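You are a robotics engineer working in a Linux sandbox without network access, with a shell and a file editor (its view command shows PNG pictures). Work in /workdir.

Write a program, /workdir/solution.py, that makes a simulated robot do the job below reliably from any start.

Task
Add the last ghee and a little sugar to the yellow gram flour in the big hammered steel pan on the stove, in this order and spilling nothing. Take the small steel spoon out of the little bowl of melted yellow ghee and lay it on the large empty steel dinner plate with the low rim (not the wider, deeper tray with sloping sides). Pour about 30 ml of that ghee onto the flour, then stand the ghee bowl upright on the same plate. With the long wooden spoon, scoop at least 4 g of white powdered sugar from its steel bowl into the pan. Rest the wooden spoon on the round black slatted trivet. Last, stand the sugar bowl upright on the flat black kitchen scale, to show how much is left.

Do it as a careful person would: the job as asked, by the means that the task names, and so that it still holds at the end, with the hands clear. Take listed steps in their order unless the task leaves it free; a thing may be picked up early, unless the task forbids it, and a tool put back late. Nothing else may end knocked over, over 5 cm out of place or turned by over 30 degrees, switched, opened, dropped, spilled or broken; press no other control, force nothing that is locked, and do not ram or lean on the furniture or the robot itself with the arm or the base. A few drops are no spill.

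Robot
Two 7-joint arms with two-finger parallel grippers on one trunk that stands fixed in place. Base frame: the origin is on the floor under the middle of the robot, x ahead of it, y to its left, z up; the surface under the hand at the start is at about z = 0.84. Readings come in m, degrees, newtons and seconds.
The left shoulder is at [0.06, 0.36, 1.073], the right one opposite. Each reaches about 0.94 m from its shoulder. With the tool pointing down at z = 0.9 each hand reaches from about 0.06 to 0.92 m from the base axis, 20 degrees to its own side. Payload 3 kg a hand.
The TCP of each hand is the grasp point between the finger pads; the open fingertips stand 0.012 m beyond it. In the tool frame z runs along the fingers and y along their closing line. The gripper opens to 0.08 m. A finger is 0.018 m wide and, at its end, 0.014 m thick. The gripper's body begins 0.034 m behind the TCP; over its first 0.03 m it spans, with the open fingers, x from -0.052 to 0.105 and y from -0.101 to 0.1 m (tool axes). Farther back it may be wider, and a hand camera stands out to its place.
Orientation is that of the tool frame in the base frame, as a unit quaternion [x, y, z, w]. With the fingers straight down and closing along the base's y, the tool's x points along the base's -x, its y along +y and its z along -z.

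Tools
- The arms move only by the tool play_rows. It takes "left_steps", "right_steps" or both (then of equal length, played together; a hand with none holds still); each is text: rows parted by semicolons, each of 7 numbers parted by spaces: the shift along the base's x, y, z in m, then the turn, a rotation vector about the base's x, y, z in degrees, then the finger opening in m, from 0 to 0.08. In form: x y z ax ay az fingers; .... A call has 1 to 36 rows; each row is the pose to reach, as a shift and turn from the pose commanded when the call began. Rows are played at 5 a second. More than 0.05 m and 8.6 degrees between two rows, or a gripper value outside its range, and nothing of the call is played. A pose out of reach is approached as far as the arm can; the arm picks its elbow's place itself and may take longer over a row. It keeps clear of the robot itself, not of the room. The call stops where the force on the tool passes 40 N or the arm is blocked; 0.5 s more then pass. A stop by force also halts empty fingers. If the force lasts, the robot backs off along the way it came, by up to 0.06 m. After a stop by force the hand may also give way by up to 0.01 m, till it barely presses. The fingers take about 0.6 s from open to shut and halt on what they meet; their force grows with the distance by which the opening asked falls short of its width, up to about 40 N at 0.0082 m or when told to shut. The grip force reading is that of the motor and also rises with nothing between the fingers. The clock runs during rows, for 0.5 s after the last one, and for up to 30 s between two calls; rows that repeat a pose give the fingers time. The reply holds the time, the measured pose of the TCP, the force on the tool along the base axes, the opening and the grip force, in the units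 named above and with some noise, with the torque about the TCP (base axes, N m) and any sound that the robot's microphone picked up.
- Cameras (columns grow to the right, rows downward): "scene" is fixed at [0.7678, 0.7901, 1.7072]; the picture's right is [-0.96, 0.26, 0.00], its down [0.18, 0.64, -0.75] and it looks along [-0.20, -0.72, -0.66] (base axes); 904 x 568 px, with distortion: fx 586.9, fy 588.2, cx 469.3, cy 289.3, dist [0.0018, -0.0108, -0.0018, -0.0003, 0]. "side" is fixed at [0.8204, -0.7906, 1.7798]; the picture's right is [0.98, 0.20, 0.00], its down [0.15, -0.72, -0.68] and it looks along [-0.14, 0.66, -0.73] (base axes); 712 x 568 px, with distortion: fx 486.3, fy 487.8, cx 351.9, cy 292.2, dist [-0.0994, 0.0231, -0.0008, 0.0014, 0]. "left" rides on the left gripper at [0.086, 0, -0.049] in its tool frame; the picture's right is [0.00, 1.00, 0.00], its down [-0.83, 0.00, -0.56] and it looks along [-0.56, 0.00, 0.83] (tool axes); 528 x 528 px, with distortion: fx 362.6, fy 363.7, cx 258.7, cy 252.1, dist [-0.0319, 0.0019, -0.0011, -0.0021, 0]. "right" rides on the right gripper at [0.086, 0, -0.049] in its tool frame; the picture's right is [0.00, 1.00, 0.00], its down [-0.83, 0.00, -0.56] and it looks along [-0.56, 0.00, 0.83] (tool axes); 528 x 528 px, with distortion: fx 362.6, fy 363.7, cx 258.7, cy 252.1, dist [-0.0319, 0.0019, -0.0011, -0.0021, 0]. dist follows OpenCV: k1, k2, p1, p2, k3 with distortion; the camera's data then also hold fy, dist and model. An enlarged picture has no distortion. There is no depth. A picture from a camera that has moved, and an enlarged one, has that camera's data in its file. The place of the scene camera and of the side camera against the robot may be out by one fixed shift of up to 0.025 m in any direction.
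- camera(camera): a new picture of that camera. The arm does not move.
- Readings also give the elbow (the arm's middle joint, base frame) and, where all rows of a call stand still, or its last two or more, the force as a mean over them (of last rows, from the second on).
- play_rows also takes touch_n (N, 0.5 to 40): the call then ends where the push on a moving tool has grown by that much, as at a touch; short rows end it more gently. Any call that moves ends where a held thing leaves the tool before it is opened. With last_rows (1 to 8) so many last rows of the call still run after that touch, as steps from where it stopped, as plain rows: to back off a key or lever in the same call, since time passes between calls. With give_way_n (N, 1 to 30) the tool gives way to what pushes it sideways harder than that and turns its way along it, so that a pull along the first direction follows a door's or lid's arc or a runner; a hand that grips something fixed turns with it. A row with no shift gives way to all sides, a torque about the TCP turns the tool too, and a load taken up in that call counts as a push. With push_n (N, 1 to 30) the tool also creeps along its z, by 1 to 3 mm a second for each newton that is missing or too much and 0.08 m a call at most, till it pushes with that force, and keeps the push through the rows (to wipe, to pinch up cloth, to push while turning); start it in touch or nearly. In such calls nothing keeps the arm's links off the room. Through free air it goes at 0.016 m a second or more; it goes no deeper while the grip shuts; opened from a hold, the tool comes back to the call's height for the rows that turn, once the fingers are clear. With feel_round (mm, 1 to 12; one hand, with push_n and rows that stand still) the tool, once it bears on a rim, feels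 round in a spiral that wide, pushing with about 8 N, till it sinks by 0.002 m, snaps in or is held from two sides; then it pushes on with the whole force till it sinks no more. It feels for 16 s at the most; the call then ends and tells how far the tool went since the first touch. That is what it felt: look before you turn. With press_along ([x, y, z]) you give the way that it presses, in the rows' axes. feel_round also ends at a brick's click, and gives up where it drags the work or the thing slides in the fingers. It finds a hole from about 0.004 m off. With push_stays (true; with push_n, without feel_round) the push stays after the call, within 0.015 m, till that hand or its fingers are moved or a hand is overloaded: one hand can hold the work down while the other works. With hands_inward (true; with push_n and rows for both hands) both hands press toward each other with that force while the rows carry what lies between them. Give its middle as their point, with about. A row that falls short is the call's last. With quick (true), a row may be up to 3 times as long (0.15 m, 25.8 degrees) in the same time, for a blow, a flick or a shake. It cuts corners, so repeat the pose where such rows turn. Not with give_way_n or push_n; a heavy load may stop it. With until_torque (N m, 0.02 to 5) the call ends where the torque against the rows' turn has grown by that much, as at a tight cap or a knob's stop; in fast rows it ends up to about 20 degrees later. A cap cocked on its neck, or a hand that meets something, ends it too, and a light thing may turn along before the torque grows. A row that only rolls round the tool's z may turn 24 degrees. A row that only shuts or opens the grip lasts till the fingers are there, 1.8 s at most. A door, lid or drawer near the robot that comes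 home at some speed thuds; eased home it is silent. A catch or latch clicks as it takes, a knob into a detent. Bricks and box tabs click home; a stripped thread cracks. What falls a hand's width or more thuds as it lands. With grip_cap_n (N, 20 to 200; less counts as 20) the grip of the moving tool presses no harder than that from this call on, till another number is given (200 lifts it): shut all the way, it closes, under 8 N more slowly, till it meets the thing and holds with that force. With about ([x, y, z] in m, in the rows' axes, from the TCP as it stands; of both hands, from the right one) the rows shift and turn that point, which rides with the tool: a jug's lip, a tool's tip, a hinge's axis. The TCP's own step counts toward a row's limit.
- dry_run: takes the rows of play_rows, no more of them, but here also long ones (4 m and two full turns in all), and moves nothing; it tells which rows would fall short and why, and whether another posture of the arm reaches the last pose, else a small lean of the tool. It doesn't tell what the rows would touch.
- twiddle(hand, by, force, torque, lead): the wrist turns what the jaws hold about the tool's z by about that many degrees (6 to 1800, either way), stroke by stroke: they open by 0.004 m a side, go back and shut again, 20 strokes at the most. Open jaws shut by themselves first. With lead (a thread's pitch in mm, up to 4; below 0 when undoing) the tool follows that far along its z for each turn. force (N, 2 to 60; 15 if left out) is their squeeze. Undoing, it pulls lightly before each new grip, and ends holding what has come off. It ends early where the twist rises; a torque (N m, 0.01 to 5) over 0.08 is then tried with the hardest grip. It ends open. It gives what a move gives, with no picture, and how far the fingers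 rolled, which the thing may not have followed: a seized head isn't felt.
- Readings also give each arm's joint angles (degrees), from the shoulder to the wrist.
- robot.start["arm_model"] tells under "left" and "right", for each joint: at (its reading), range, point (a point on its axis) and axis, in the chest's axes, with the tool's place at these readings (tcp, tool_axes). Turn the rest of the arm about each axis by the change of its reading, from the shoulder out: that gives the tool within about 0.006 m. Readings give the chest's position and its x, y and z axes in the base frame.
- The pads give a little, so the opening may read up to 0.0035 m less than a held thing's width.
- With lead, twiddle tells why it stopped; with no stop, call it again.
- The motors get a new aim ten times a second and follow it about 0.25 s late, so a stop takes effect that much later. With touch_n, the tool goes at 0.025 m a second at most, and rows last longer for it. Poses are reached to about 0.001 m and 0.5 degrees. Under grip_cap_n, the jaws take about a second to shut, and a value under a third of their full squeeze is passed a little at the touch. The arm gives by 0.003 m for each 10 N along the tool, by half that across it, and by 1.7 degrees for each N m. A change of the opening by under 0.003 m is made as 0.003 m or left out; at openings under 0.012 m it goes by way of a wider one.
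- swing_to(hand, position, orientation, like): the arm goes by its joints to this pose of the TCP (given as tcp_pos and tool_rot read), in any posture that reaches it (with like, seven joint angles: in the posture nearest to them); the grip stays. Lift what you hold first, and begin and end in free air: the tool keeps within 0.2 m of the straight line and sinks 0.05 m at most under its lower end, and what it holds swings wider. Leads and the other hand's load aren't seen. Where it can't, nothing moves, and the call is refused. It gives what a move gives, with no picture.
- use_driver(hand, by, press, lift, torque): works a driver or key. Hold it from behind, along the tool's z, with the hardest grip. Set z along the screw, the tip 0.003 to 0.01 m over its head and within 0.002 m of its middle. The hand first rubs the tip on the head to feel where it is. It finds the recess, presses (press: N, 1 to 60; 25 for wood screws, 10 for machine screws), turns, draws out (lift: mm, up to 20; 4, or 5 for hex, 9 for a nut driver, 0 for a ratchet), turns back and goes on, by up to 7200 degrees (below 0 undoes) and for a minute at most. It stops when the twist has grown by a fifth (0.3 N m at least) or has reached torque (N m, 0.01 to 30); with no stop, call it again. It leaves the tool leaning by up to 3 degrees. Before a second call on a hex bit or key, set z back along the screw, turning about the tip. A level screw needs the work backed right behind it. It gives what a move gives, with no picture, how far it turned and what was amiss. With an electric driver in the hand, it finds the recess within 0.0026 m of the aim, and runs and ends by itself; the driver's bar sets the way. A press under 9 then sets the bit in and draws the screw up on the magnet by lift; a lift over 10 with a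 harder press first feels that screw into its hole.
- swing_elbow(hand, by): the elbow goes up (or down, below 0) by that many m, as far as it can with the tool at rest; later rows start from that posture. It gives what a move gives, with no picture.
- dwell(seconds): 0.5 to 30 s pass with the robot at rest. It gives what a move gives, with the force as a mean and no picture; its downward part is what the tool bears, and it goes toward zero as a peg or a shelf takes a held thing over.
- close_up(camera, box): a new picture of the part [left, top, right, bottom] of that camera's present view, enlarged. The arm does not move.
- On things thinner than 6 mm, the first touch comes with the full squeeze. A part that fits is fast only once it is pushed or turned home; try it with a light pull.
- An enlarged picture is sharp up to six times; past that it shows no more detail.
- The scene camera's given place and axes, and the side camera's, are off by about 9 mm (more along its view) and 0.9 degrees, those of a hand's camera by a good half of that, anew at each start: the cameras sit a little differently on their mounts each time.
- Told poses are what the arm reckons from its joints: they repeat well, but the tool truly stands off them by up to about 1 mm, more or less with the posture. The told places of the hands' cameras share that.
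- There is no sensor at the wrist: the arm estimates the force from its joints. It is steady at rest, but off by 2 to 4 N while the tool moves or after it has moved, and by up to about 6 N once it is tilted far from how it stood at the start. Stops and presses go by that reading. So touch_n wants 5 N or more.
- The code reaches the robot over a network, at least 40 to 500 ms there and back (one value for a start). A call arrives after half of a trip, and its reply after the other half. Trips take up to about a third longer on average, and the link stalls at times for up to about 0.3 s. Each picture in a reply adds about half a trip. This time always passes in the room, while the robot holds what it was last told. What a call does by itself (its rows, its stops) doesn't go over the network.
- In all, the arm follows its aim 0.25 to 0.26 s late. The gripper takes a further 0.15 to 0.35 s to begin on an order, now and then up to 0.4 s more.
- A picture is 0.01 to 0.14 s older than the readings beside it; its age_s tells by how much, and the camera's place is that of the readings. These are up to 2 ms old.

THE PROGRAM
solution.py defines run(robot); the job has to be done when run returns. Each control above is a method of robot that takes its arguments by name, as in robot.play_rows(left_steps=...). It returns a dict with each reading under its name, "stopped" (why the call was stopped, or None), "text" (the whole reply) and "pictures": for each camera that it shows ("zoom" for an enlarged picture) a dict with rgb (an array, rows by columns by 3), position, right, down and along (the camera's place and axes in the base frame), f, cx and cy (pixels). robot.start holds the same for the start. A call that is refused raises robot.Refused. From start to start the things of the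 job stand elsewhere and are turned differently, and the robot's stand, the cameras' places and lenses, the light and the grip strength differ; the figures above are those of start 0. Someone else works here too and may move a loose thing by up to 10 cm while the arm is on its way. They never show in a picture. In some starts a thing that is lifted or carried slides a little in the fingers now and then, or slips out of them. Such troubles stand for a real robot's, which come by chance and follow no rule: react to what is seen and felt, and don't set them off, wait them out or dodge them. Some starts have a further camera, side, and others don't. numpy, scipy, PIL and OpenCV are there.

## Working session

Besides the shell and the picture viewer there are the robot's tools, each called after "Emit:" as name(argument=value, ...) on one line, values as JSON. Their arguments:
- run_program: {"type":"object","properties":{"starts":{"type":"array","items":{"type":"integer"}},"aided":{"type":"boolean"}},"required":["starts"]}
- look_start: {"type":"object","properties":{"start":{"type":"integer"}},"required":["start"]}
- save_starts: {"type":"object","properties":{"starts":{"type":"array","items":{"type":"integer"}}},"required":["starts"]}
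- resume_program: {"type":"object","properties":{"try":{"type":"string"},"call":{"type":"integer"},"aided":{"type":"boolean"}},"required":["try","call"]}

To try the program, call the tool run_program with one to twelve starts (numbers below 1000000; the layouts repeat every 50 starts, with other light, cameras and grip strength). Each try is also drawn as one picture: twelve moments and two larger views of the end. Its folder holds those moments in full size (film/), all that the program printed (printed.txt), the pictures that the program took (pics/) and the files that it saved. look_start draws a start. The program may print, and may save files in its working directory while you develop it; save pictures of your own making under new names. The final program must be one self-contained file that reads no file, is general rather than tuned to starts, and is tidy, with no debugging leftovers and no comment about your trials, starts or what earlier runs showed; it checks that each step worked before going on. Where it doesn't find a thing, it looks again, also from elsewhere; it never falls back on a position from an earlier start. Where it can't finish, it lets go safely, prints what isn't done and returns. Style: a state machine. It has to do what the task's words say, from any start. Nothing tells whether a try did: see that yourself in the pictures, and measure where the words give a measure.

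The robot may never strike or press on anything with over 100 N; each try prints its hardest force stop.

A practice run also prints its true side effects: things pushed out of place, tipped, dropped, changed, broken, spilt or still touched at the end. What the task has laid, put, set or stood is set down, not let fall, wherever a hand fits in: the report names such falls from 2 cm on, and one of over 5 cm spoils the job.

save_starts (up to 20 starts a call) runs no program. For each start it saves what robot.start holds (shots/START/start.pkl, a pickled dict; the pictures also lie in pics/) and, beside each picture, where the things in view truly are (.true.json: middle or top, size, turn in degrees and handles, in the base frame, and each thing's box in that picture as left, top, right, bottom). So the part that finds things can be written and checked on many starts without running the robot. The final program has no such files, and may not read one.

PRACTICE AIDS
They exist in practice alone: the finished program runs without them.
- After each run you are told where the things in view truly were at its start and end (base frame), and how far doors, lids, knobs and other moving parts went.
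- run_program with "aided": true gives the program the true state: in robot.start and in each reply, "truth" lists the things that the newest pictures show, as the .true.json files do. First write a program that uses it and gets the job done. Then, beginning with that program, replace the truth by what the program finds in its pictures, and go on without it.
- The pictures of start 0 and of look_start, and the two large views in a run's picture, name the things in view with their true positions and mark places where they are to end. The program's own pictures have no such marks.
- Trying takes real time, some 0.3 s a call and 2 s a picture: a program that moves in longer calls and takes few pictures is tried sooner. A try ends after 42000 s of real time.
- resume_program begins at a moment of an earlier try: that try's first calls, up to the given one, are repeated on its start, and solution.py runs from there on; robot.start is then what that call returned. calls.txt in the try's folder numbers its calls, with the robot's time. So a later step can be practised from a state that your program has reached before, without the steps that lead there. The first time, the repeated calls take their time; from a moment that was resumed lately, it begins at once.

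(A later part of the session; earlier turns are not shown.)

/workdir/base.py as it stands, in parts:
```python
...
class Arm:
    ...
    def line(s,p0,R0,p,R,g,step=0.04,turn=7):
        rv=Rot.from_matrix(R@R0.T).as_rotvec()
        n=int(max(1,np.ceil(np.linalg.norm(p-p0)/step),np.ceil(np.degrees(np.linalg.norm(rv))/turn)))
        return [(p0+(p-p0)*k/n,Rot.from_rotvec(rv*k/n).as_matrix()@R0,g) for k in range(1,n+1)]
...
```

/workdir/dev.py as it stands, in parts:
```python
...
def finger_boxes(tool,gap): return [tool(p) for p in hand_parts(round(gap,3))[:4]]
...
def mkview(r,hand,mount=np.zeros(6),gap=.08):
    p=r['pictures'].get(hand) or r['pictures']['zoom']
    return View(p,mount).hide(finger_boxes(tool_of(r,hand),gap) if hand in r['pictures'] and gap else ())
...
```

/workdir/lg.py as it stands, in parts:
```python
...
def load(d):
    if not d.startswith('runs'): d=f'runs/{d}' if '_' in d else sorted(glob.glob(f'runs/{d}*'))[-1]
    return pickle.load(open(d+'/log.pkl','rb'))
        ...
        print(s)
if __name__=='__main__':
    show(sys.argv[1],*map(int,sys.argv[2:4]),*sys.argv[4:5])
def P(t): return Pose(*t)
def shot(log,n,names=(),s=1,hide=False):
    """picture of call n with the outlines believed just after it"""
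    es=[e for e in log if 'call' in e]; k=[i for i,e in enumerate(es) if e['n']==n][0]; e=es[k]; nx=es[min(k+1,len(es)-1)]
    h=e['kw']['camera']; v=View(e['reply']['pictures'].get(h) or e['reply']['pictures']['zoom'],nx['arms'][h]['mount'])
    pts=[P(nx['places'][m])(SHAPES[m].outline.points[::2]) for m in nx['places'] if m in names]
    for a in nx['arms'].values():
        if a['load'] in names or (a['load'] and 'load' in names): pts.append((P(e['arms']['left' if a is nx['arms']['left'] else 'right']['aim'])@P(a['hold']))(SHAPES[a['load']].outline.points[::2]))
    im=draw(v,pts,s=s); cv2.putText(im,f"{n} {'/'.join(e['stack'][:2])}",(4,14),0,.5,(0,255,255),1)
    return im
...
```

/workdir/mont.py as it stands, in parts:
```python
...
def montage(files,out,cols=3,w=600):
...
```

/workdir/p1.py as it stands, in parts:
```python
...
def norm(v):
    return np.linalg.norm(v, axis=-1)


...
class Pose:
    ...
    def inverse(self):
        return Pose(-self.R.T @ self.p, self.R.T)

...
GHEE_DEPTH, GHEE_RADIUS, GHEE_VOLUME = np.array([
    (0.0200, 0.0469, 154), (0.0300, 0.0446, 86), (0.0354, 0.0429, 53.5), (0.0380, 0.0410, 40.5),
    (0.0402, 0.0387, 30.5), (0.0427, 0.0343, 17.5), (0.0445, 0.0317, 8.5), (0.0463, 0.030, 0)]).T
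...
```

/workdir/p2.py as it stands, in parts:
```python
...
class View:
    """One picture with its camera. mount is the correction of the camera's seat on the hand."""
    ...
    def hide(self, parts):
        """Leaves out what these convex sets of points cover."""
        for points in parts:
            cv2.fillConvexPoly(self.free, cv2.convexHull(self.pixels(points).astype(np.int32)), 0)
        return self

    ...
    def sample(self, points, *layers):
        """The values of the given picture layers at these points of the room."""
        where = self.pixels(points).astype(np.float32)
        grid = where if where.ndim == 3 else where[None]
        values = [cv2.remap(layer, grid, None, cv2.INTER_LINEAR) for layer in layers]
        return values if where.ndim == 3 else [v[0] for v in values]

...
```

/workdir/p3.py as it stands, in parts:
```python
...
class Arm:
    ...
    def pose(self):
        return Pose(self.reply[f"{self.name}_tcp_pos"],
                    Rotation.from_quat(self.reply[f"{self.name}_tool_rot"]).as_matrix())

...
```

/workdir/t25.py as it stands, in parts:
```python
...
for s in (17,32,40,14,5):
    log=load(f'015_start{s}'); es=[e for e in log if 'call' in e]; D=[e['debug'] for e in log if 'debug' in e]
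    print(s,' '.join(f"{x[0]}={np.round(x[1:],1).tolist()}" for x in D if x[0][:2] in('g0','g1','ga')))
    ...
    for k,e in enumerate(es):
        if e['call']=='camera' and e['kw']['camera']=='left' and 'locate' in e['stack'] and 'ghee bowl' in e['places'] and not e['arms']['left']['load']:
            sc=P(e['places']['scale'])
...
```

View /workdir/tmp/m.jpg

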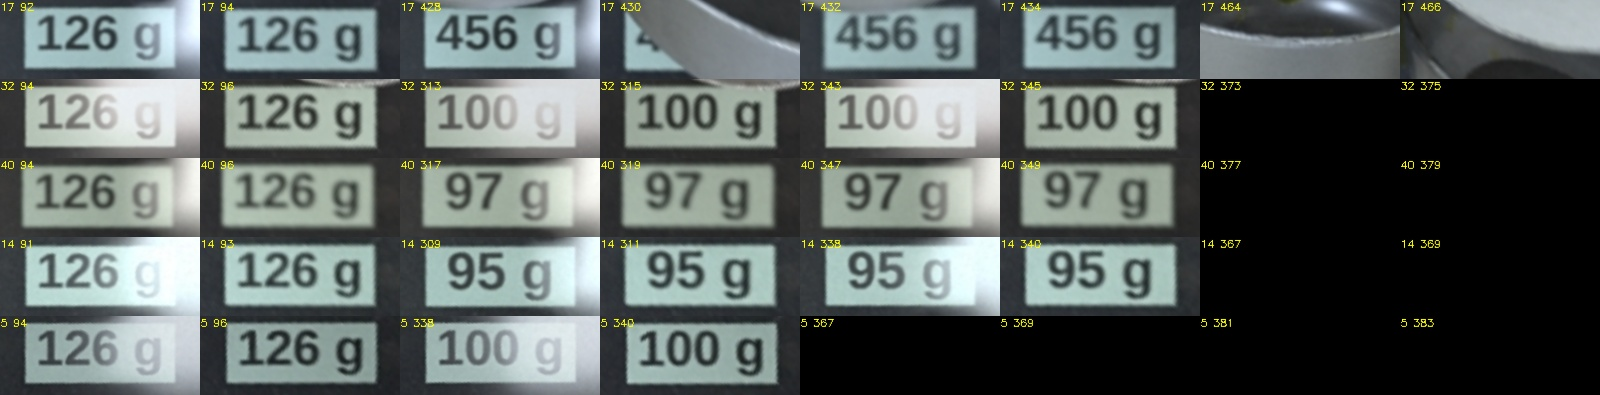

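```bash
cd /workdir
cat > t26.py <<'E'
from lg import *
AFTER={24:108,33:104,7:104,17:96,32:100,40:97,14:95,5:100}
def samples():
    """(start,grams,kind,views,bowl)"""
    out=[]
    for s in AFTER:
        log=load(f'015_start{s}'); es=[e for e in log if 'call' in e]; poured=False
        for e in log:
            if 'debug' not in e: continue
            tag=e['debug'][0]; prev=[x for x in es if x['n']<=e['n'] and x['call']=='camera']; nxt=[x for x in es if x['n']>e['n']]
            if tag in('g0_before','g0_scale','g1_before','g1_scale'):
                vs=[mkview(x['reply'],'left',x['arms']['left']['mount']) for x in prev[-2:]]
                out.append((s,126 if tag[1]=='0' else AFTER[s],'two',vs,P(nxt[0]['places']['ghee bowl'])))
            if tag in('gauge0','gauge1'):
                x=prev[-1]; a=x['arms']['left']; v=View(x['reply']['pictures']['left'],a['mount']).hide(finger_boxes(P(a['aim']),a['gap']))
                out.append((s,126 if tag[-1]=='0' else AFTER[s],'hand',[v],P(a['aim'])@P(nxt[0]['arms']['left']['hold'])))
    return out
def profile(views,bowl):
    depths=np.arange(.024,.046,.0002)
    depth,angle=np.meshgrid(depths,np.radians(np.arange(0,360,2))); radius=np.interp(depth,GHEE_DEPTH,GHEE_RADIUS)
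    wall=np.stack([radius*np.cos(angle),radius*np.sin(angle),-depth],-1); A=[]
    for view in views:
        sight=bowl.inverse()(view.pose.p)-wall
        ok=norm((wall+sight*(depth/sight[...,2])[...,None])[...,:2])<.049
        rgb,free=view.sample(bowl(wall),view.rgb+8,view.free); rgb[~(ok&(free>.99))]=np.nan; A.append(rgb)
    return depths,np.concatenate(A)
if __name__=='__main__':
    S=samples(); pickle.dump(len(S),open('tmp/x.pkl','wb'))
    import warnings; warnings.simplefilter('ignore')
    W,H=440,300; ims={}
    cols={24:(0,0,255),33:(0,128,255),7:(0,200,200),32:(255,0,255),17:(255,0,0),40:(0,160,0),14:(255,160,0),5:(90,90,90)}
    for s,g,kind,vs,b in S:
        d,A=profile(vs,b)
        for what,f in (('b/g',np.nanmedian(A[...,2]/A[...,1],0)/1.2),('g',np.nanmedian(A[...,1],0)/255)):
            im=ims.setdefault((kind,g==126,what),np.full((H,W,3),255,np.uint8))
            for k in range(24,47,2): x=int((k-24)*20); cv2.line(im,(x,0),(x,H),(225,225,225)); cv2.putText(im,str(k),(x,H-3),0,.35,(0,0,0))
            cv2.putText(im,f'{kind} {g==126} {what}',(4,14),0,.5,(0,0,0))
            ok=np.isfinite(f); cv2.polylines(im,[np.column_stack([(d-.024)*2e4,H-f*H])[ok].astype(np.int32)],False,cols[s],1,cv2.LINE_AA)
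    montage([ims[k] for k in sorted(ims)],'tmp/m.jpg',4,440)
E
python3 t26.py
```

```text
(no output)
```

View /workdir/tmp/m.jpg

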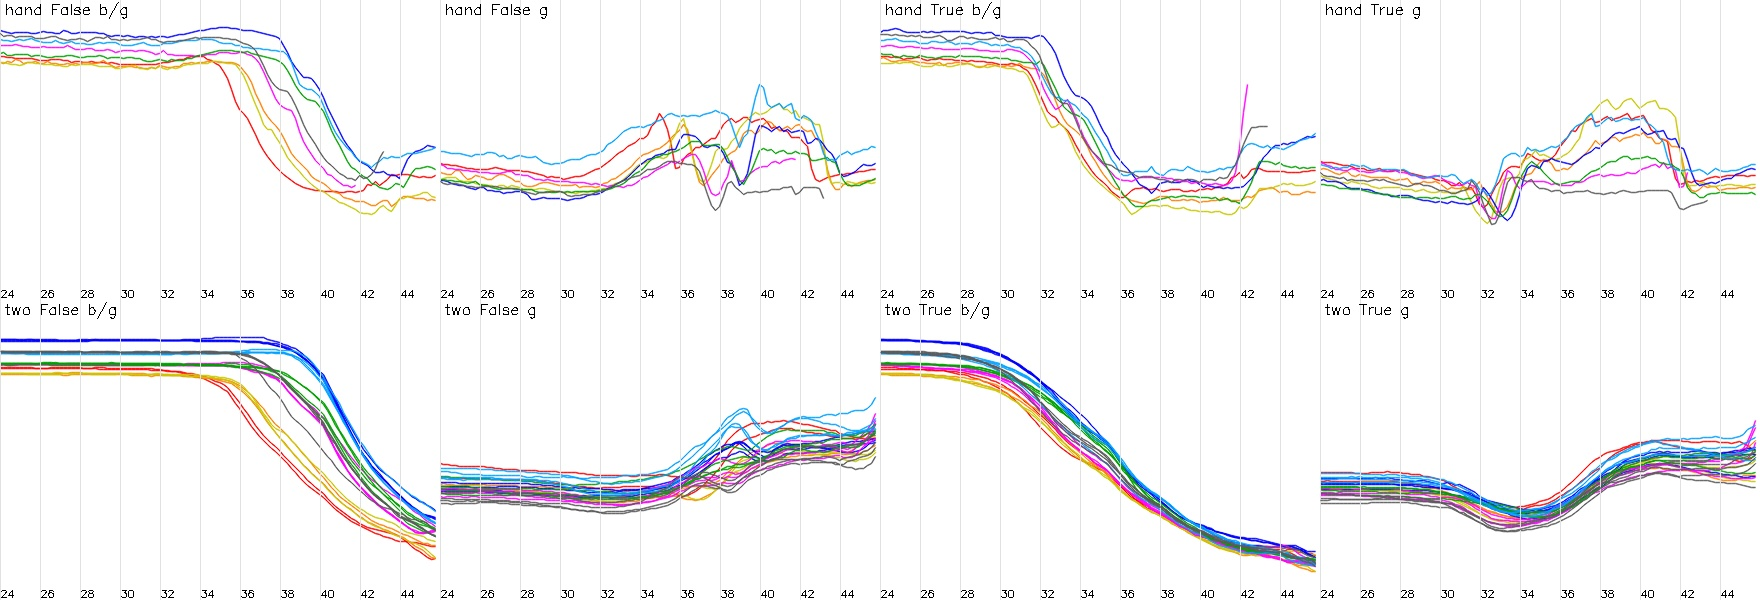

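```bash
cd /workdir; cat build.sh; wc -l p*.py; cat p1.py
```

```text
cd /workdir; cat p1.py p2.py p3.py p4.py > solution.py; [ "$1" = weigh ] && cat pweigh.py >> solution.py; [ -n "$1" ] && cat pdev.py >> solution.py; python3 -c "import ast;ast.parse(open('solution.py').read())" && wc -l solution.py
  212 p1.py
  354 p2.py
  202 p3.py
  543 p4.py
   26 pdev.py
   38 pweigh.py
 1375 total
"""Adds ghee and sugar to the gram flour in the pan, with two arms and their hand cameras.

The job is a state machine (class Job). Every thing is found in the hand cameras' pictures by
its outline, looked at again just before it is handled, and checked after it has been set down.
"""
from collections import Counter
from functools import cache
from itertools import combinations, product

import cv2
import numpy as np
from scipy.optimize import least_squares, minimize
from scipy.spatial import cKDTree
from scipy.spatial.transform import Rotation

# ------------------------------------------------------------------------------------ geometry

COUNTER = 0.84
X, Y, Z = np.eye(3)
DOWN = np.diag([-1.0, 1.0, -1.0])  # tool axes with the fingers down and the camera toward the robot
CAMERA_AT = np.array([0.086, 0.0, -0.049])  # hand camera, in the tool frame
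CAMERA_TILT = 34.1


def vec(*values):
    return np.array(values, float)


def norm(v):
    return np.linalg.norm(v, axis=-1)


def unit(v):
    return v / norm(v)


def turn(axis, degrees):
    return Rotation.from_rotvec(unit(axis) * np.radians(degrees)).as_matrix()


def heading(degrees):
    return vec(np.cos(np.radians(degrees)), np.sin(np.radians(degrees)), 0)


def bearing(v):
    return np.degrees(np.arctan2(v[1], v[0]))


def wrap(degrees):
    return (degrees + 180) % 360 - 180


def at_height(point, z):
    return vec(point[0], point[1], z)


def attitude(yaw, pitch=0.0, roll=0.0):
    """Axes whose x heads along yaw and dips by pitch, rolled about that x."""
    return turn(Z, yaw) @ turn(Y, pitch) @ turn(X, roll)


class Pose:
    """A position p with axes R. a @ b is b, given in a's frame; a(points) places points."""

    def __init__(self, p, R=np.eye(3)):
        self.p, self.R = np.array(p, float), R

    def __matmul__(self, other):
        return Pose(self.p + self.R @ other.p, self.R @ other.R)

    def __call__(self, points):
        return np.asarray(points) @ self.R.T + self.p

    def inverse(self):
        return Pose(-self.R.T @ self.p, self.R.T)

    def shifted(self, by):
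        return Pose(self.p + by, self.R)

    def raised_to(self, z):
        return Pose(at_height(self.p, z), self.R)

    def turn_to(self, other):
        return Rotation.from_matrix(other.R @ self.R.T).as_rotvec(degrees=True)

    def toward(self, other, share):
        spin = Rotation.from_rotvec(share * self.turn_to(other), degrees=True).as_matrix()
        return Pose(self.p + share * (other.p - self.p), spin @ self.R)

    @property
    def yaw(self):
        return bearing(self.R[:, 0])

    @property
    def pitch(self):
        return -np.degrees(np.arcsin(self.R[2, 0]))

    @property
    def tilt(self):
        return np.degrees(np.arccos(np.clip(self.R[2, 2], -1, 1)))


# ------------------------------------------------------------------------------ the things' shapes

class Outline:
    """Evenly spaced points, with their tangents, along some polylines in a thing's own frame."""

    def __init__(self, *lines, spacing=0.002):
        points, tangents = [], []
        for line in lines:
            line = np.asarray(line, float)
            line = np.pad(line, ((0, 0), (0, 3 - line.shape[1])))
            run = np.r_[0, np.cumsum(norm(np.diff(line, axis=0)))]
            marks = np.linspace(0, run[-1], int(run[-1] / spacing) + 2)
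            even = np.column_stack([np.interp(marks, run, c) for c in line.T])
            points.append((even[1:] + even[:-1]) / 2)
            tangents.append(np.diff(even, axis=0))
        self.points, self.tangents = np.vstack(points), np.vstack(tangents)
        self.tangents /= norm(self.tangents)[:, None]


def oval(a, b=None, x=0.0, half_arc=180):
    angles = np.radians(np.linspace(-half_arc, half_arc, 121))
    return np.column_stack([x + a * np.cos(angles), (b or a) * np.sin(angles), 0 * angles])


def box(x0, x1, y0, y1):
    return [(x0, y0), (x1, y0), (x1, y1), (x0, y1), (x0, y0)]


def both_sides(edge):
    return [[(x, side * y) for x, y in edge] for side in (1, -1)]


class Shape:
    """A thing's outline and how far its body reaches below that.

    yaws are the turns that look different. rests are the ways it may lie: the height of its
    origin above the floor and its pitch, the first for lying flat.
    """

    def __init__(self, outline, depth, yaws=(0,), rests=None):
        self.outline, self.depth, self.yaws = outline, depth, yaws
        self.rests = rests or [(depth, 0)]
        self.body = np.vstack([outline.points[::3], outline.points[::3] - depth * Z])


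SLATS = [[(-np.sqrt(0.079 ** 2 - y * y), y), (np.sqrt(0.079 ** 2 - y * y), y)]
         for k in range(-3, 4) for y in (0.0205 * k - 0.004, 0.0205 * k + 0.004)]
WOODEN_HANDLE = both_sides([(-0.168, 0), (-0.166, 0.007), (-0.159, 0.0115), (0.067, 0.0085)])
SMALL_HANDLE = both_sides([(-0.071, 0), (-0.0685, 0.0042), (-0.0615, 0.007), (0.002, 0.003),
                           (0.0155, 0.0049)])
WOODEN_HEAD, WOODEN_TIP = 0.117 * X, 0.167 * X

# A spoon's x runs from its handle to its head, and the scale's away from its display.
SHAPES = {
    "plate": Shape(Outline(oval(0.1215)), 0.027),
    "ghee bowl": Shape(Outline(oval(0.0526)), 0.048),
    "sugar bowl": Shape(Outline(oval(0.069)), 0.062),
    "pan": Shape(Outline(oval(0.139)), 0.201),
    "trivet": Shape(Outline(*[oval(0.09), oval(0.081)] * 2, *SLATS), 0.018, range(0, 180, 6)),
    "scale": Shape(Outline(box(-0.11, 0.11, -0.085, 0.085), *[box(-0.1, -0.074, -0.031, 0.031)] * 4,
                           [(0.089, -0.021), (0.089, 0.021)]), 0.018, range(0, 360, 5)),
    "wooden spoon": Shape(Outline(*WOODEN_HANDLE, oval(0.05, 0.0315, WOODEN_HEAD[0], 160)),
                          0.007, range(0, 360, 3), [(0.007, -1.3), (0.0225, 6)]),
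    "small spoon": Shape(Outline(*SMALL_HANDLE, oval(0.0278, 0.0233, 0.043, 165), spacing=0.001),
                         0.009, range(0, 360, 4), [(0.008, -1), (0.0394, 29)]),
}

# What the hand's own camera sees of a bowl that it holds by the rim: the rim, and part of the foot.
HELD = {name: Outline(oval(rim), Pose((0, 0, -depth), attitude(yaw))(oval(foot, half_arc=50)))
        for name, rim, foot, depth, yaw in (("ghee bowl", 0.0526, 0.0435, 0.037, 35),
                                            ("sugar bowl", 0.069, 0.066, 0.055, -45))}

# The stove, from the middle of the pan on it: its front edge, its knobs, a handle, the other pots.
STOVE = Outline([(-0.157, 0.2, 0.92), (-0.157, -0.75, 0.92)],
                [(-0.197, -0.145, 0.91), (-0.197, -0.41, 0.91)],
                [(-0.183, -0.45, 0.97), (-0.183, -0.47, 0.97)],
                [(-0.11, -0.15, 1.07), (-0.11, -0.75, 1.07)], spacing=0.008).points

# The tops of the columns that the robot's own arms stand on.
SHOULDERS = np.vstack([Outline(oval(0.11), spacing=0.008).points + (0.06, y, 1.25)
                       for y in (-0.36, 0.36)])

# Inside of the ghee bowl: depth under the rim, radius there, and millilitres up to there.
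GHEE_DEPTH, GHEE_RADIUS, GHEE_VOLUME = np.array([
    (0.0200, 0.0469, 154), (0.0300, 0.0446, 86), (0.0354, 0.0429, 53.5), (0.0380, 0.0410, 40.5),
    (0.0402, 0.0387, 30.5), (0.0427, 0.0343, 17.5), (0.0445, 0.0317, 8.5), (0.0463, 0.030, 0)]).T
# What the ghee bowl keeps (ml) after a few seconds at a tilt (degrees).
KEPT_VOLUME, KEPT_AT_TILT = np.array([(1, 80), (8.5, 66), (15.5, 60), (22, 56), (30, 52), (46, 45),
                                      (60, 40), (95, 29)]).T


def block(xs, ys, zs):
    """Points that fill a box."""
    ticks = [np.linspace(*ends, int(abs(ends[1] - ends[0]) / 0.015) + 2) for ends in (xs, ys, zs)]
    return np.stack(np.meshgrid(*ticks), -1).reshape(-1, 3)


@cache
def hand_parts(opening):
    """Convex parts of a hand in the tool frame: four for the fingers, then those of its body."""
    fingers = []
    for side in (1, -1):
        pad, root = (side * (opening / 2 + vec(*ys)) for ys in ((0, 0.019), (0.011, 0.034)))
        fingers += [block((-0.01, 0.01), pad, (-0.01, 0.012)),
                    np.vstack([block((-0.012, 0.012), pad, (-0.009, -0.01)),
                               block((-0.014, 0.014), root, (-0.032, -0.036))])]
    return fingers + [block((-0.02, 0.02), (-0.1, 0.1), (-0.036, -0.05)),
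                      block((-0.051, -0.026), (-0.04, 0.04), (-0.054, -0.068)),
                      block((0.075, 0.103), (-0.022, 0.022), (-0.058, -0.072)),
                      block((-0.06, 0.06), (-0.06, 0.06), (-0.13, -0.131))]
```

```bash
cd /workdir; cat p2.py
```

```text
# -------------------------------------------------------------------------------------- vision

class View:
    """One picture with its camera. mount is the correction of the camera's seat on the hand."""

    def __init__(self, picture, mount):
        self.rgb = np.asarray(picture["rgb"], np.float32)
        self.grey = np.log(self.rgb.mean(axis=2) + 20)
        u, _, vt = np.linalg.svd(np.column_stack([picture[k] for k in ("right", "down", "along")]))
        self.told = Pose(picture["position"], u @ vt)
        self.K = np.array([[picture["f"], 0, picture["cx"]],
                           [0, picture.get("fy", picture["f"]), picture["cy"]], [0, 0, 1.0]])
        self.dist = np.array(picture.get("dist", np.zeros(5)), float)
        self.free = np.zeros_like(self.grey)
        self.free[2:-2, 2:-2] = 1
        self.seat(mount)

    def seat(self, mount):
        self.pose = self.told @ Pose(mount[:3], Rotation.from_rotvec(mount[3:]).as_matrix())

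    def hide(self, parts):
        """Leaves out what these convex sets of points cover."""
        for points in parts:
            cv2.fillConvexPoly(self.free, cv2.convexHull(self.pixels(points).astype(np.int32)), 0)
        return self

    def pixels(self, points):
        q = (np.asarray(points) - self.pose.p) @ self.pose.R
        depth = np.maximum(q[..., 2], 1e-3)
        x, y = np.clip(q[..., 0] / depth, -3, 3), np.clip(q[..., 1] / depth, -3, 3)
        r = np.minimum(x * x + y * y, 2.0)
        k1, k2, p1, p2, k3 = self.dist
        gain = 1 + r * (k1 + r * (k2 + r * k3))
        u = x * gain + 2 * p1 * x * y + p2 * (r + 2 * x * x)
        v = y * gain + p1 * (r + 2 * y * y) + 2 * p2 * x * y
        return np.stack([u * self.K[0, 0] + self.K[0, 2], v * self.K[1, 1] + self.K[1, 2]], -1)

    def rays(self, pixels):
        flat = cv2.undistortPoints(np.asarray(pixels, float).reshape(-1, 1, 2), self.K, self.dist)
        return np.column_stack([flat.reshape(-1, 2), np.ones(len(flat))]) @ self.pose.R.T

    def on_plane(self, pixels, z):
        rays = self.rays(pixels)
        return self.pose.p + rays * ((z - self.pose.p[2]) / rays[:, 2])[:, None]

    def sample(self, points, *layers):
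        """The values of the given picture layers at these points of the room."""
        where = self.pixels(points).astype(np.float32)
        grid = where if where.ndim == 3 else where[None]
        values = [cv2.remap(layer, grid, None, cv2.INTER_LINEAR) for layer in layers]
        return values if where.ndim == 3 else [v[0] for v in values]

    def colours(self, points):
        rgb, free = self.sample(points, self.rgb, self.free)
        return rgb[free > 0.99]


def plan_grid(centre, half, z, step):
    """A level square of points; rows run along x and columns along y."""
    ticks = np.arange(-round(half / step), round(half / step) + 1) * step
    x, y = np.meshgrid(centre[0] + ticks, centre[1] + ticks, indexing="ij")
    return np.stack([x, y, np.full_like(x, z)], -1)


def blur(image, sigma):
    return cv2.GaussianBlur(image, (0, 0), sigma)


def edge_field(grey, sigma, faint=0.012):
    """Edge directions as cosine and sine of the doubled angle; every clear edge weighs the same."""
    smooth = blur(grey, 0.8)
    across = cv2.Sobel(smooth, cv2.CV_32F, 1, 0) / 8
    down = cv2.Sobel(smooth, cv2.CV_32F, 0, 1) / 8
    power = blur(across ** 2 + down ** 2, 2.5 * sigma) + faint ** 2
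    return blur(across ** 2 - down ** 2, sigma) / power, blur(2 * across * down, sigma) / power


def counter_matches(first, second, step=0.0013, patch=13, search=15):
    """Pairs of pixels that show the same patch of the counter, and how sharply each is located."""
    middle = [v.on_plane([v.K[:2, 2]], COUNTER)[0] for v in (first, second)]
    grid = plan_grid(np.mean(middle, axis=0), 0.36, COUNTER, step)
    plans, clear = [], []
    for view in (first, second):
        grey, free = view.sample(grid, view.grey, view.free)
        plans.append(blur(grey, 1.0) - blur(grey, 6))
        clear.append(cv2.erode((free > 0.99).astype(np.uint8), np.ones((2 * patch + 17,) * 2)))
    reach, found = patch + search, []
    for i in range(reach, len(grid) - reach, 17):
        for j in range(reach, len(grid) - reach, 17):
            if not (clear[0][i, j] and clear[1][i, j]):
                continue
            fit = cv2.matchTemplate(plans[1][i - reach:i + reach + 1, j - reach:j + reach + 1],
                                    plans[0][i - patch:i + patch + 1, j - patch:j + patch + 1],
                                    cv2.TM_CCOEFF_NORMED)
            a, b = np.unravel_index(fit.argmax(), fit.shape)
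            if fit[a, b] < 0.6 or not (0 < a < 2 * search and 0 < b < 2 * search):
                continue
            m = fit[a - 1:a + 2, b - 1:b + 2].astype(float)
            twist = (m[2, 0] + m[0, 2] - m[0, 0] - m[2, 2]) / 4
            curve = np.array([[2 * m[1, 1] - m[0, 1] - m[2, 1], twist],
                              [twist, 2 * m[1, 1] - m[1, 0] - m[1, 2]]])
            if np.linalg.eigvalsh(curve)[0] < 0.004:
                continue
            peak = np.linalg.solve(curve, [(m[2, 1] - m[0, 1]) / 2, (m[1, 2] - m[1, 0]) / 2])
            moved = grid[i, j] + step * vec(a - search + peak[0], b - search + peak[1], 0)
            found.append((first.pixels(grid[i, j]), second.pixels(moved),
                          np.linalg.cholesky(curve / np.trace(curve)).T))
    return [np.array(part) for part in zip(*found)]


def calibrate(views):
    """The seat of a hand camera under which all its pictures agree about the counter's grain."""
    likely = vec(0.003, 0.003, 0.005, 0.007, 0.007, 0.007)
    pairs = [(a, b, *counter_matches(a, b)) for a, b in combinations(views, 2)]
    pairs = [pair for pair in pairs if len(pair) > 2]

    def misfit(mount, tolerance):
        for view in views:
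            view.seat(mount)
        parts = [mount / likely]
        for a, b, in_a, in_b, weight in pairs:
            gap = (a.on_plane(in_a, COUNTER) - b.on_plane(in_b, COUNTER))[:, :2]
            gap = np.einsum("nij,nj->ni", weight, gap) / tolerance
            parts.append((gap / (1 + norm(gap)[:, None] ** 2) ** 0.5).ravel())
        return np.concatenate(parts)

    mount = np.zeros(6)
    for tolerance in (0.006, 0.003, 0.0015, 0.0008):
        mount = least_squares(misfit, mount, x_scale=likely, args=(tolerance,), max_nfev=25).x
    for view in views:
        view.seat(mount)
    return mount


def search(views, shape, centre, half, z, pitch, step=0.002, count=6):
    """The poses near centre, at height z, where the outline fits best: (fit, pose) for each."""
    middle, eye = at_height(centre, z), views[0].pose.p

    def shadow(points):
        """Where points of a pitched outline at the middle appear on the level plane."""
        sight = middle + points - eye
        return eye + sight * ((z - eye[2]) / sight[:, 2:]) - middle

    reach = int(1.3 * norm(shape.outline.points).max() / step) + 2
    grid = plan_grid(centre, half + reach * step, z, step)
    total = np.zeros((3, *grid.shape[:2]), np.float32)
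    for view in views[:1] if abs(pitch) > 10 else views:
        grey, free = view.sample(grid, view.grey, view.free)
        free = cv2.erode((free > 0.99).astype(np.float32), np.ones((5, 5)))
        total += np.array([*edge_field(grey, 1.0), np.ones_like(grey)]) * free
    cos, sin = total[:2] / np.maximum(total[2], 1)
    best, best_yaw = -1, 0
    for yaw in shape.yaws:
        axes = attitude(yaw, pitch).T
        cells = np.round(shadow(shape.outline.points @ axes) / step).astype(int) + reach
        cells = cells.clip(0, 2 * reach)
        tx, ty, _ = (shape.outline.tangents @ axes).T
        fit = 0
        for field, weight in ((cos, tx * tx - ty * ty), (sin, -2 * tx * ty)):
            kernel = np.zeros((2 * reach + 1,) * 2, np.float32)
            np.add.at(kernel, (cells[:, 0], cells[:, 1]), weight / len(cells))
            fit = fit + cv2.filter2D(field, -1, kernel)[reach:-reach, reach:-reach]
        best, best_yaw = np.maximum(best, fit), np.where(fit > best, yaw, best_yaw)
    peaks = np.argwhere(best == cv2.dilate(best, np.ones((15, 15))))
    peaks = sorted(peaks, key=lambda c: -best[c[0], c[1]])[:count]
    return [(best[i, j], Pose(grid[i + reach, j + reach], attitude(best_yaw[i, j], pitch)))
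            for i, j in peaks]


def outline_fit(views, fields, outline, poses):
    """How well an outline lies on the pictures' edges at each pose; about 1 for a perfect fit."""
    points = np.array([pose(outline.points) for pose in poses])
    ahead = np.array([pose(outline.points + 0.0005 * outline.tangents) for pose in poses])
    total = seen = 0
    for view, field in zip(views, fields):
        u, v = np.moveaxis(view.pixels(ahead) - view.pixels(points), -1, 0)
        cos, sin, free = view.sample(points, *field, view.free)
        total += (free * (cos * (v * v - u * u) - sin * 2 * u * v) / (u * u + v * v + 1e-9)).sum(1)
        seen += free.sum(1)
    return total / np.maximum(seen, 0.5 * len(outline.points) * len(views))


def refine(views, outline, pose_of, steps, likely, sigmas, starts=None):
    """Adjusts the offsets that pose_of turns into a pose until the outline fits: (fit, pose).

    It begins at the best of starts, or at no offset; likely holds the offsets' usual sizes.
    """
    steps = np.array(steps, float)
    trials = np.zeros((1, len(steps))) if starts is None else np.array(starts, float)
    for sigma in sigmas:
        fields = [edge_field(view.grey, sigma) for view in views]

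        def badness(offsets):
            fit = outline_fit(views, fields, outline, [pose_of(one) for one in offsets])
            return 0.07 * np.log1p((offsets / likely) ** 2).sum(axis=1) - fit

        start = trials[badness(trials).argmin()] / steps
        simplex = start + np.vstack([np.zeros(len(steps)), np.eye(len(steps))])
        trials = steps * minimize(lambda x: badness(x[None] * steps)[0], start, method="Nelder-Mead",
                                  options={"initial_simplex": simplex, "xatol": 0.05,
                                           "fatol": 1e-3, "maxfev": 600}).x[None]
    pose = pose_of(trials[0])
    return outline_fit(views, fields, outline, [pose])[0], pose


def refine_resting(views, name, rough):
    """The exact pose of a thing at rest. Only a spoon's height and pitch are open."""
    free = 5 if "spoon" in name else 3 if len(SHAPES[name].yaws) > 1 else 2

    def pose_of(offsets):
        x, y, yaw, z, pitch = np.pad(offsets, (0, 5 - free))
        return Pose(rough.p + (x, y, z), attitude(rough.yaw + yaw, rough.pitch + pitch))

    return refine(views, SHAPES[name].outline, pose_of, vec(0.002, 0.002, 1.5, 0.003, 2)[:free],
                  vec(0.03, 0.03, 20, 0.012, 8)[:free], (2.5, 1.2))


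def fit_in_hand(view, outline, tool, hold, shifts, turns, sigmas):
    """The pose in the tool frame of a thing that may have moved there from hold: (fit, pose).

    shifts (m) and turns (degrees) tell how far it is likely to go along and about the tool's axes.
    Where that is over 3 mm or 3 degrees, seven times as far is searched.
    """
    likely, steps = vec(*shifts, *turns), vec(0.001, 0.001, 0.001, 1, 1, 1)
    free = likely > 0

    def pose_of(offsets):
        move = np.zeros(6)
        move[free] = offsets
        return tool @ Pose(move[:3], Rotation.from_rotvec(move[3:], degrees=True).as_matrix()) @ hold

    ticks = [np.linspace(-7, 7, 37) * size if size > 3 * step else [0]
             for size, step in zip(likely[free], steps[free])]
    fit, pose = refine([view], outline, pose_of, steps[free], likely[free], sigmas,
                       list(product(*ticks)))
    return fit, tool.inverse() @ pose


def still_there(view, name, pose):
    """Whether a close view shows the thing where it is thought to be."""
    shifts = np.linspace(-0.003, 0.003, 5)
    fit, _ = refine([view], SHAPES[name].outline, lambda v: pose.shifted(v), [0.001] * 3,
                    vec(0.003, 0.003, 0.003), (3,), list(product(shifts, shifts, [0])))
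    DEBUG.append(("still", name, fit))
    return fit > 0.3


def disc(centre, radius, z, step=None):
    points = plan_grid(centre, radius, z, step or radius / 14).reshape(-1, 3)
    return points[norm(points - at_height(centre, z)) < radius]


def is_yellow(rgb):
    r, g, b = np.moveaxis(rgb, -1, 0)
    return (b < 0.68 * g) & (g > 0.72 * r) & (g > 40)


def is_orange(rgb):
    r, g, b = np.moveaxis(rgb, -1, 0)
    return (r > 1.15 * g) & (r > 1.35 * b) & (r > 55)


def is_white(rgb):
    return (rgb.min(axis=-1) > 0.72 * rgb.max(axis=-1)) & (rgb.mean(axis=-1) > 95)


def is_sugar(rgb):
    """Tells sugar from flour and wood, which are both poor in blue."""
    return rgb[:, 2] > 0.82 * rgb[:, 0]


def is_dark(rgb):
    return rgb.mean(axis=-1) < 110


def share(views, points, test):
    """The share of these points that pass a colour test, in the view where it is largest."""
    colours = [view.colours(points) for view in views]
    return max([test(c).mean() for c in colours if len(c) > 0.4 * len(points)], default=0.0)


def looks_right(name, views, pose):
    """Whether the colours inside a fitted outline are those of the named thing."""
    p = pose.p
    if name == "ghee bowl":
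        return share(views, disc(p, 0.034, p[2] - 0.037), is_yellow) > 0.2
    if name == "sugar bowl":
        return share(views, disc(p, 0.045, p[2] - 0.025), is_white) > 0.5
    if name == "pan":
        return share(views, disc(p, 0.08, p[2] - 0.02), is_yellow) > 0.35
    if name == "plate":
        return share(views, disc(p, 0.095, p[2] - 0.024), lambda rgb: rgb.mean(axis=-1) > 70) > 0.4
    if name == "trivet":
        return share(views, disc(p, 0.08, p[2]), is_dark) > 0.5
    if name == "scale":
        display = pose(plan_grid((-0.087, -0.021), 0.008, 0, 0.002).reshape(-1, 3))
        return share(views, display, lambda rgb: rgb[:, 1] > 90) > 0.5
    handle = pose(np.outer(np.linspace(0.1, 0.9, 40), SHAPES[name].outline.points[0]))
    return (share(views, handle, is_orange) > 0.5) == (name == "wooden spoon")


def find(name, views, centre, half, floors=(COUNTER,)):
    """The pose of a thing that rests near centre on a floor of one of these heights, or None."""
    shape, found = SHAPES[name], []
    for floor, (height, pitch) in product(floors, shape.rests):
        rough = [pose for fit, pose in search(views, shape, centre, half, floor + height, pitch)
                 if fit > 0.2 and looks_right(name, views, pose)]
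        found += [refine_resting(views, name, pose) for pose in rough[:2]]
    fit, pose = max(found, key=lambda pair: pair[0], default=(0, None))
    DEBUG.append((name, *sorted((round(f, 2) for f, _ in found), reverse=True)))
    return pose if fit > (0.9 if "spoon" in name else 0.4) else None


def bright_spots(views, centre, half):
    """Points around centre where something much brighter than the counter lies in every view."""
    grid = plan_grid(centre, half, COUNTER + 0.012, 0.004)
    darkest = np.full(grid.shape[:2], np.inf)
    for view in views:
        grey, free = view.sample(grid, blur(view.grey, 1), view.free)
        darkest = np.where(free > 0.99, np.minimum(darkest, grey), darkest)
    seen = np.isfinite(darkest)
    return grid[seen & (darkest > np.median(darkest[seen]) + 0.75)]


def ghee_volume(views, bowl):
    """Millilitres in the bowl, from the height up to which its inner wall looks yellow."""
    depth, angle = np.meshgrid(np.arange(0.02, 0.0455, 0.0001), np.radians(np.arange(0, 360, 2)))
    radius = np.interp(depth, GHEE_DEPTH, GHEE_RADIUS)
    wall = np.stack([radius * np.cos(angle), radius * np.sin(angle), -depth], -1)
    heights, votes = [], []
    for view in views:
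        sight = bowl.inverse()(view.pose.p) - wall
        through_rim = norm((wall + sight * (depth / sight[..., 2])[..., None])[..., :2]) < 0.049
        rgb, free = view.sample(bowl(wall), view.rgb + 8, view.free)
        seen = through_rim & (free > 0.99)
        heights.append(bowl(wall[seen])[:, 2])
        votes.append(np.where(rgb[seen][:, 2] < 0.58 * rgb[seen][:, 1], 1, -1))
    heights, votes = np.concatenate(heights), np.concatenate(votes)
    order = np.argsort(heights)
    level = heights[order][np.cumsum(votes[order]).argmax()]
    return np.interp((bowl.p[2] - level) / bowl.R[2, 2], GHEE_DEPTH, GHEE_VOLUME)


def sugar_cover(view, spoon):
    """The share of the wooden spoon's head that is covered with sugar."""
    head = WOODEN_HEAD + disc((0, 0), 1.0, 0) * (0.044, 0.026, 0)
    return share([view], spoon(head), is_sugar)


def sugar_area(view, pan):
    """Square centimetres of the flour that are covered with sugar."""
    return is_sugar(view.colours(disc(pan.p, 0.085, pan.p[2] - 0.02, 0.001))).sum() / 100
DEBUG=[]
```

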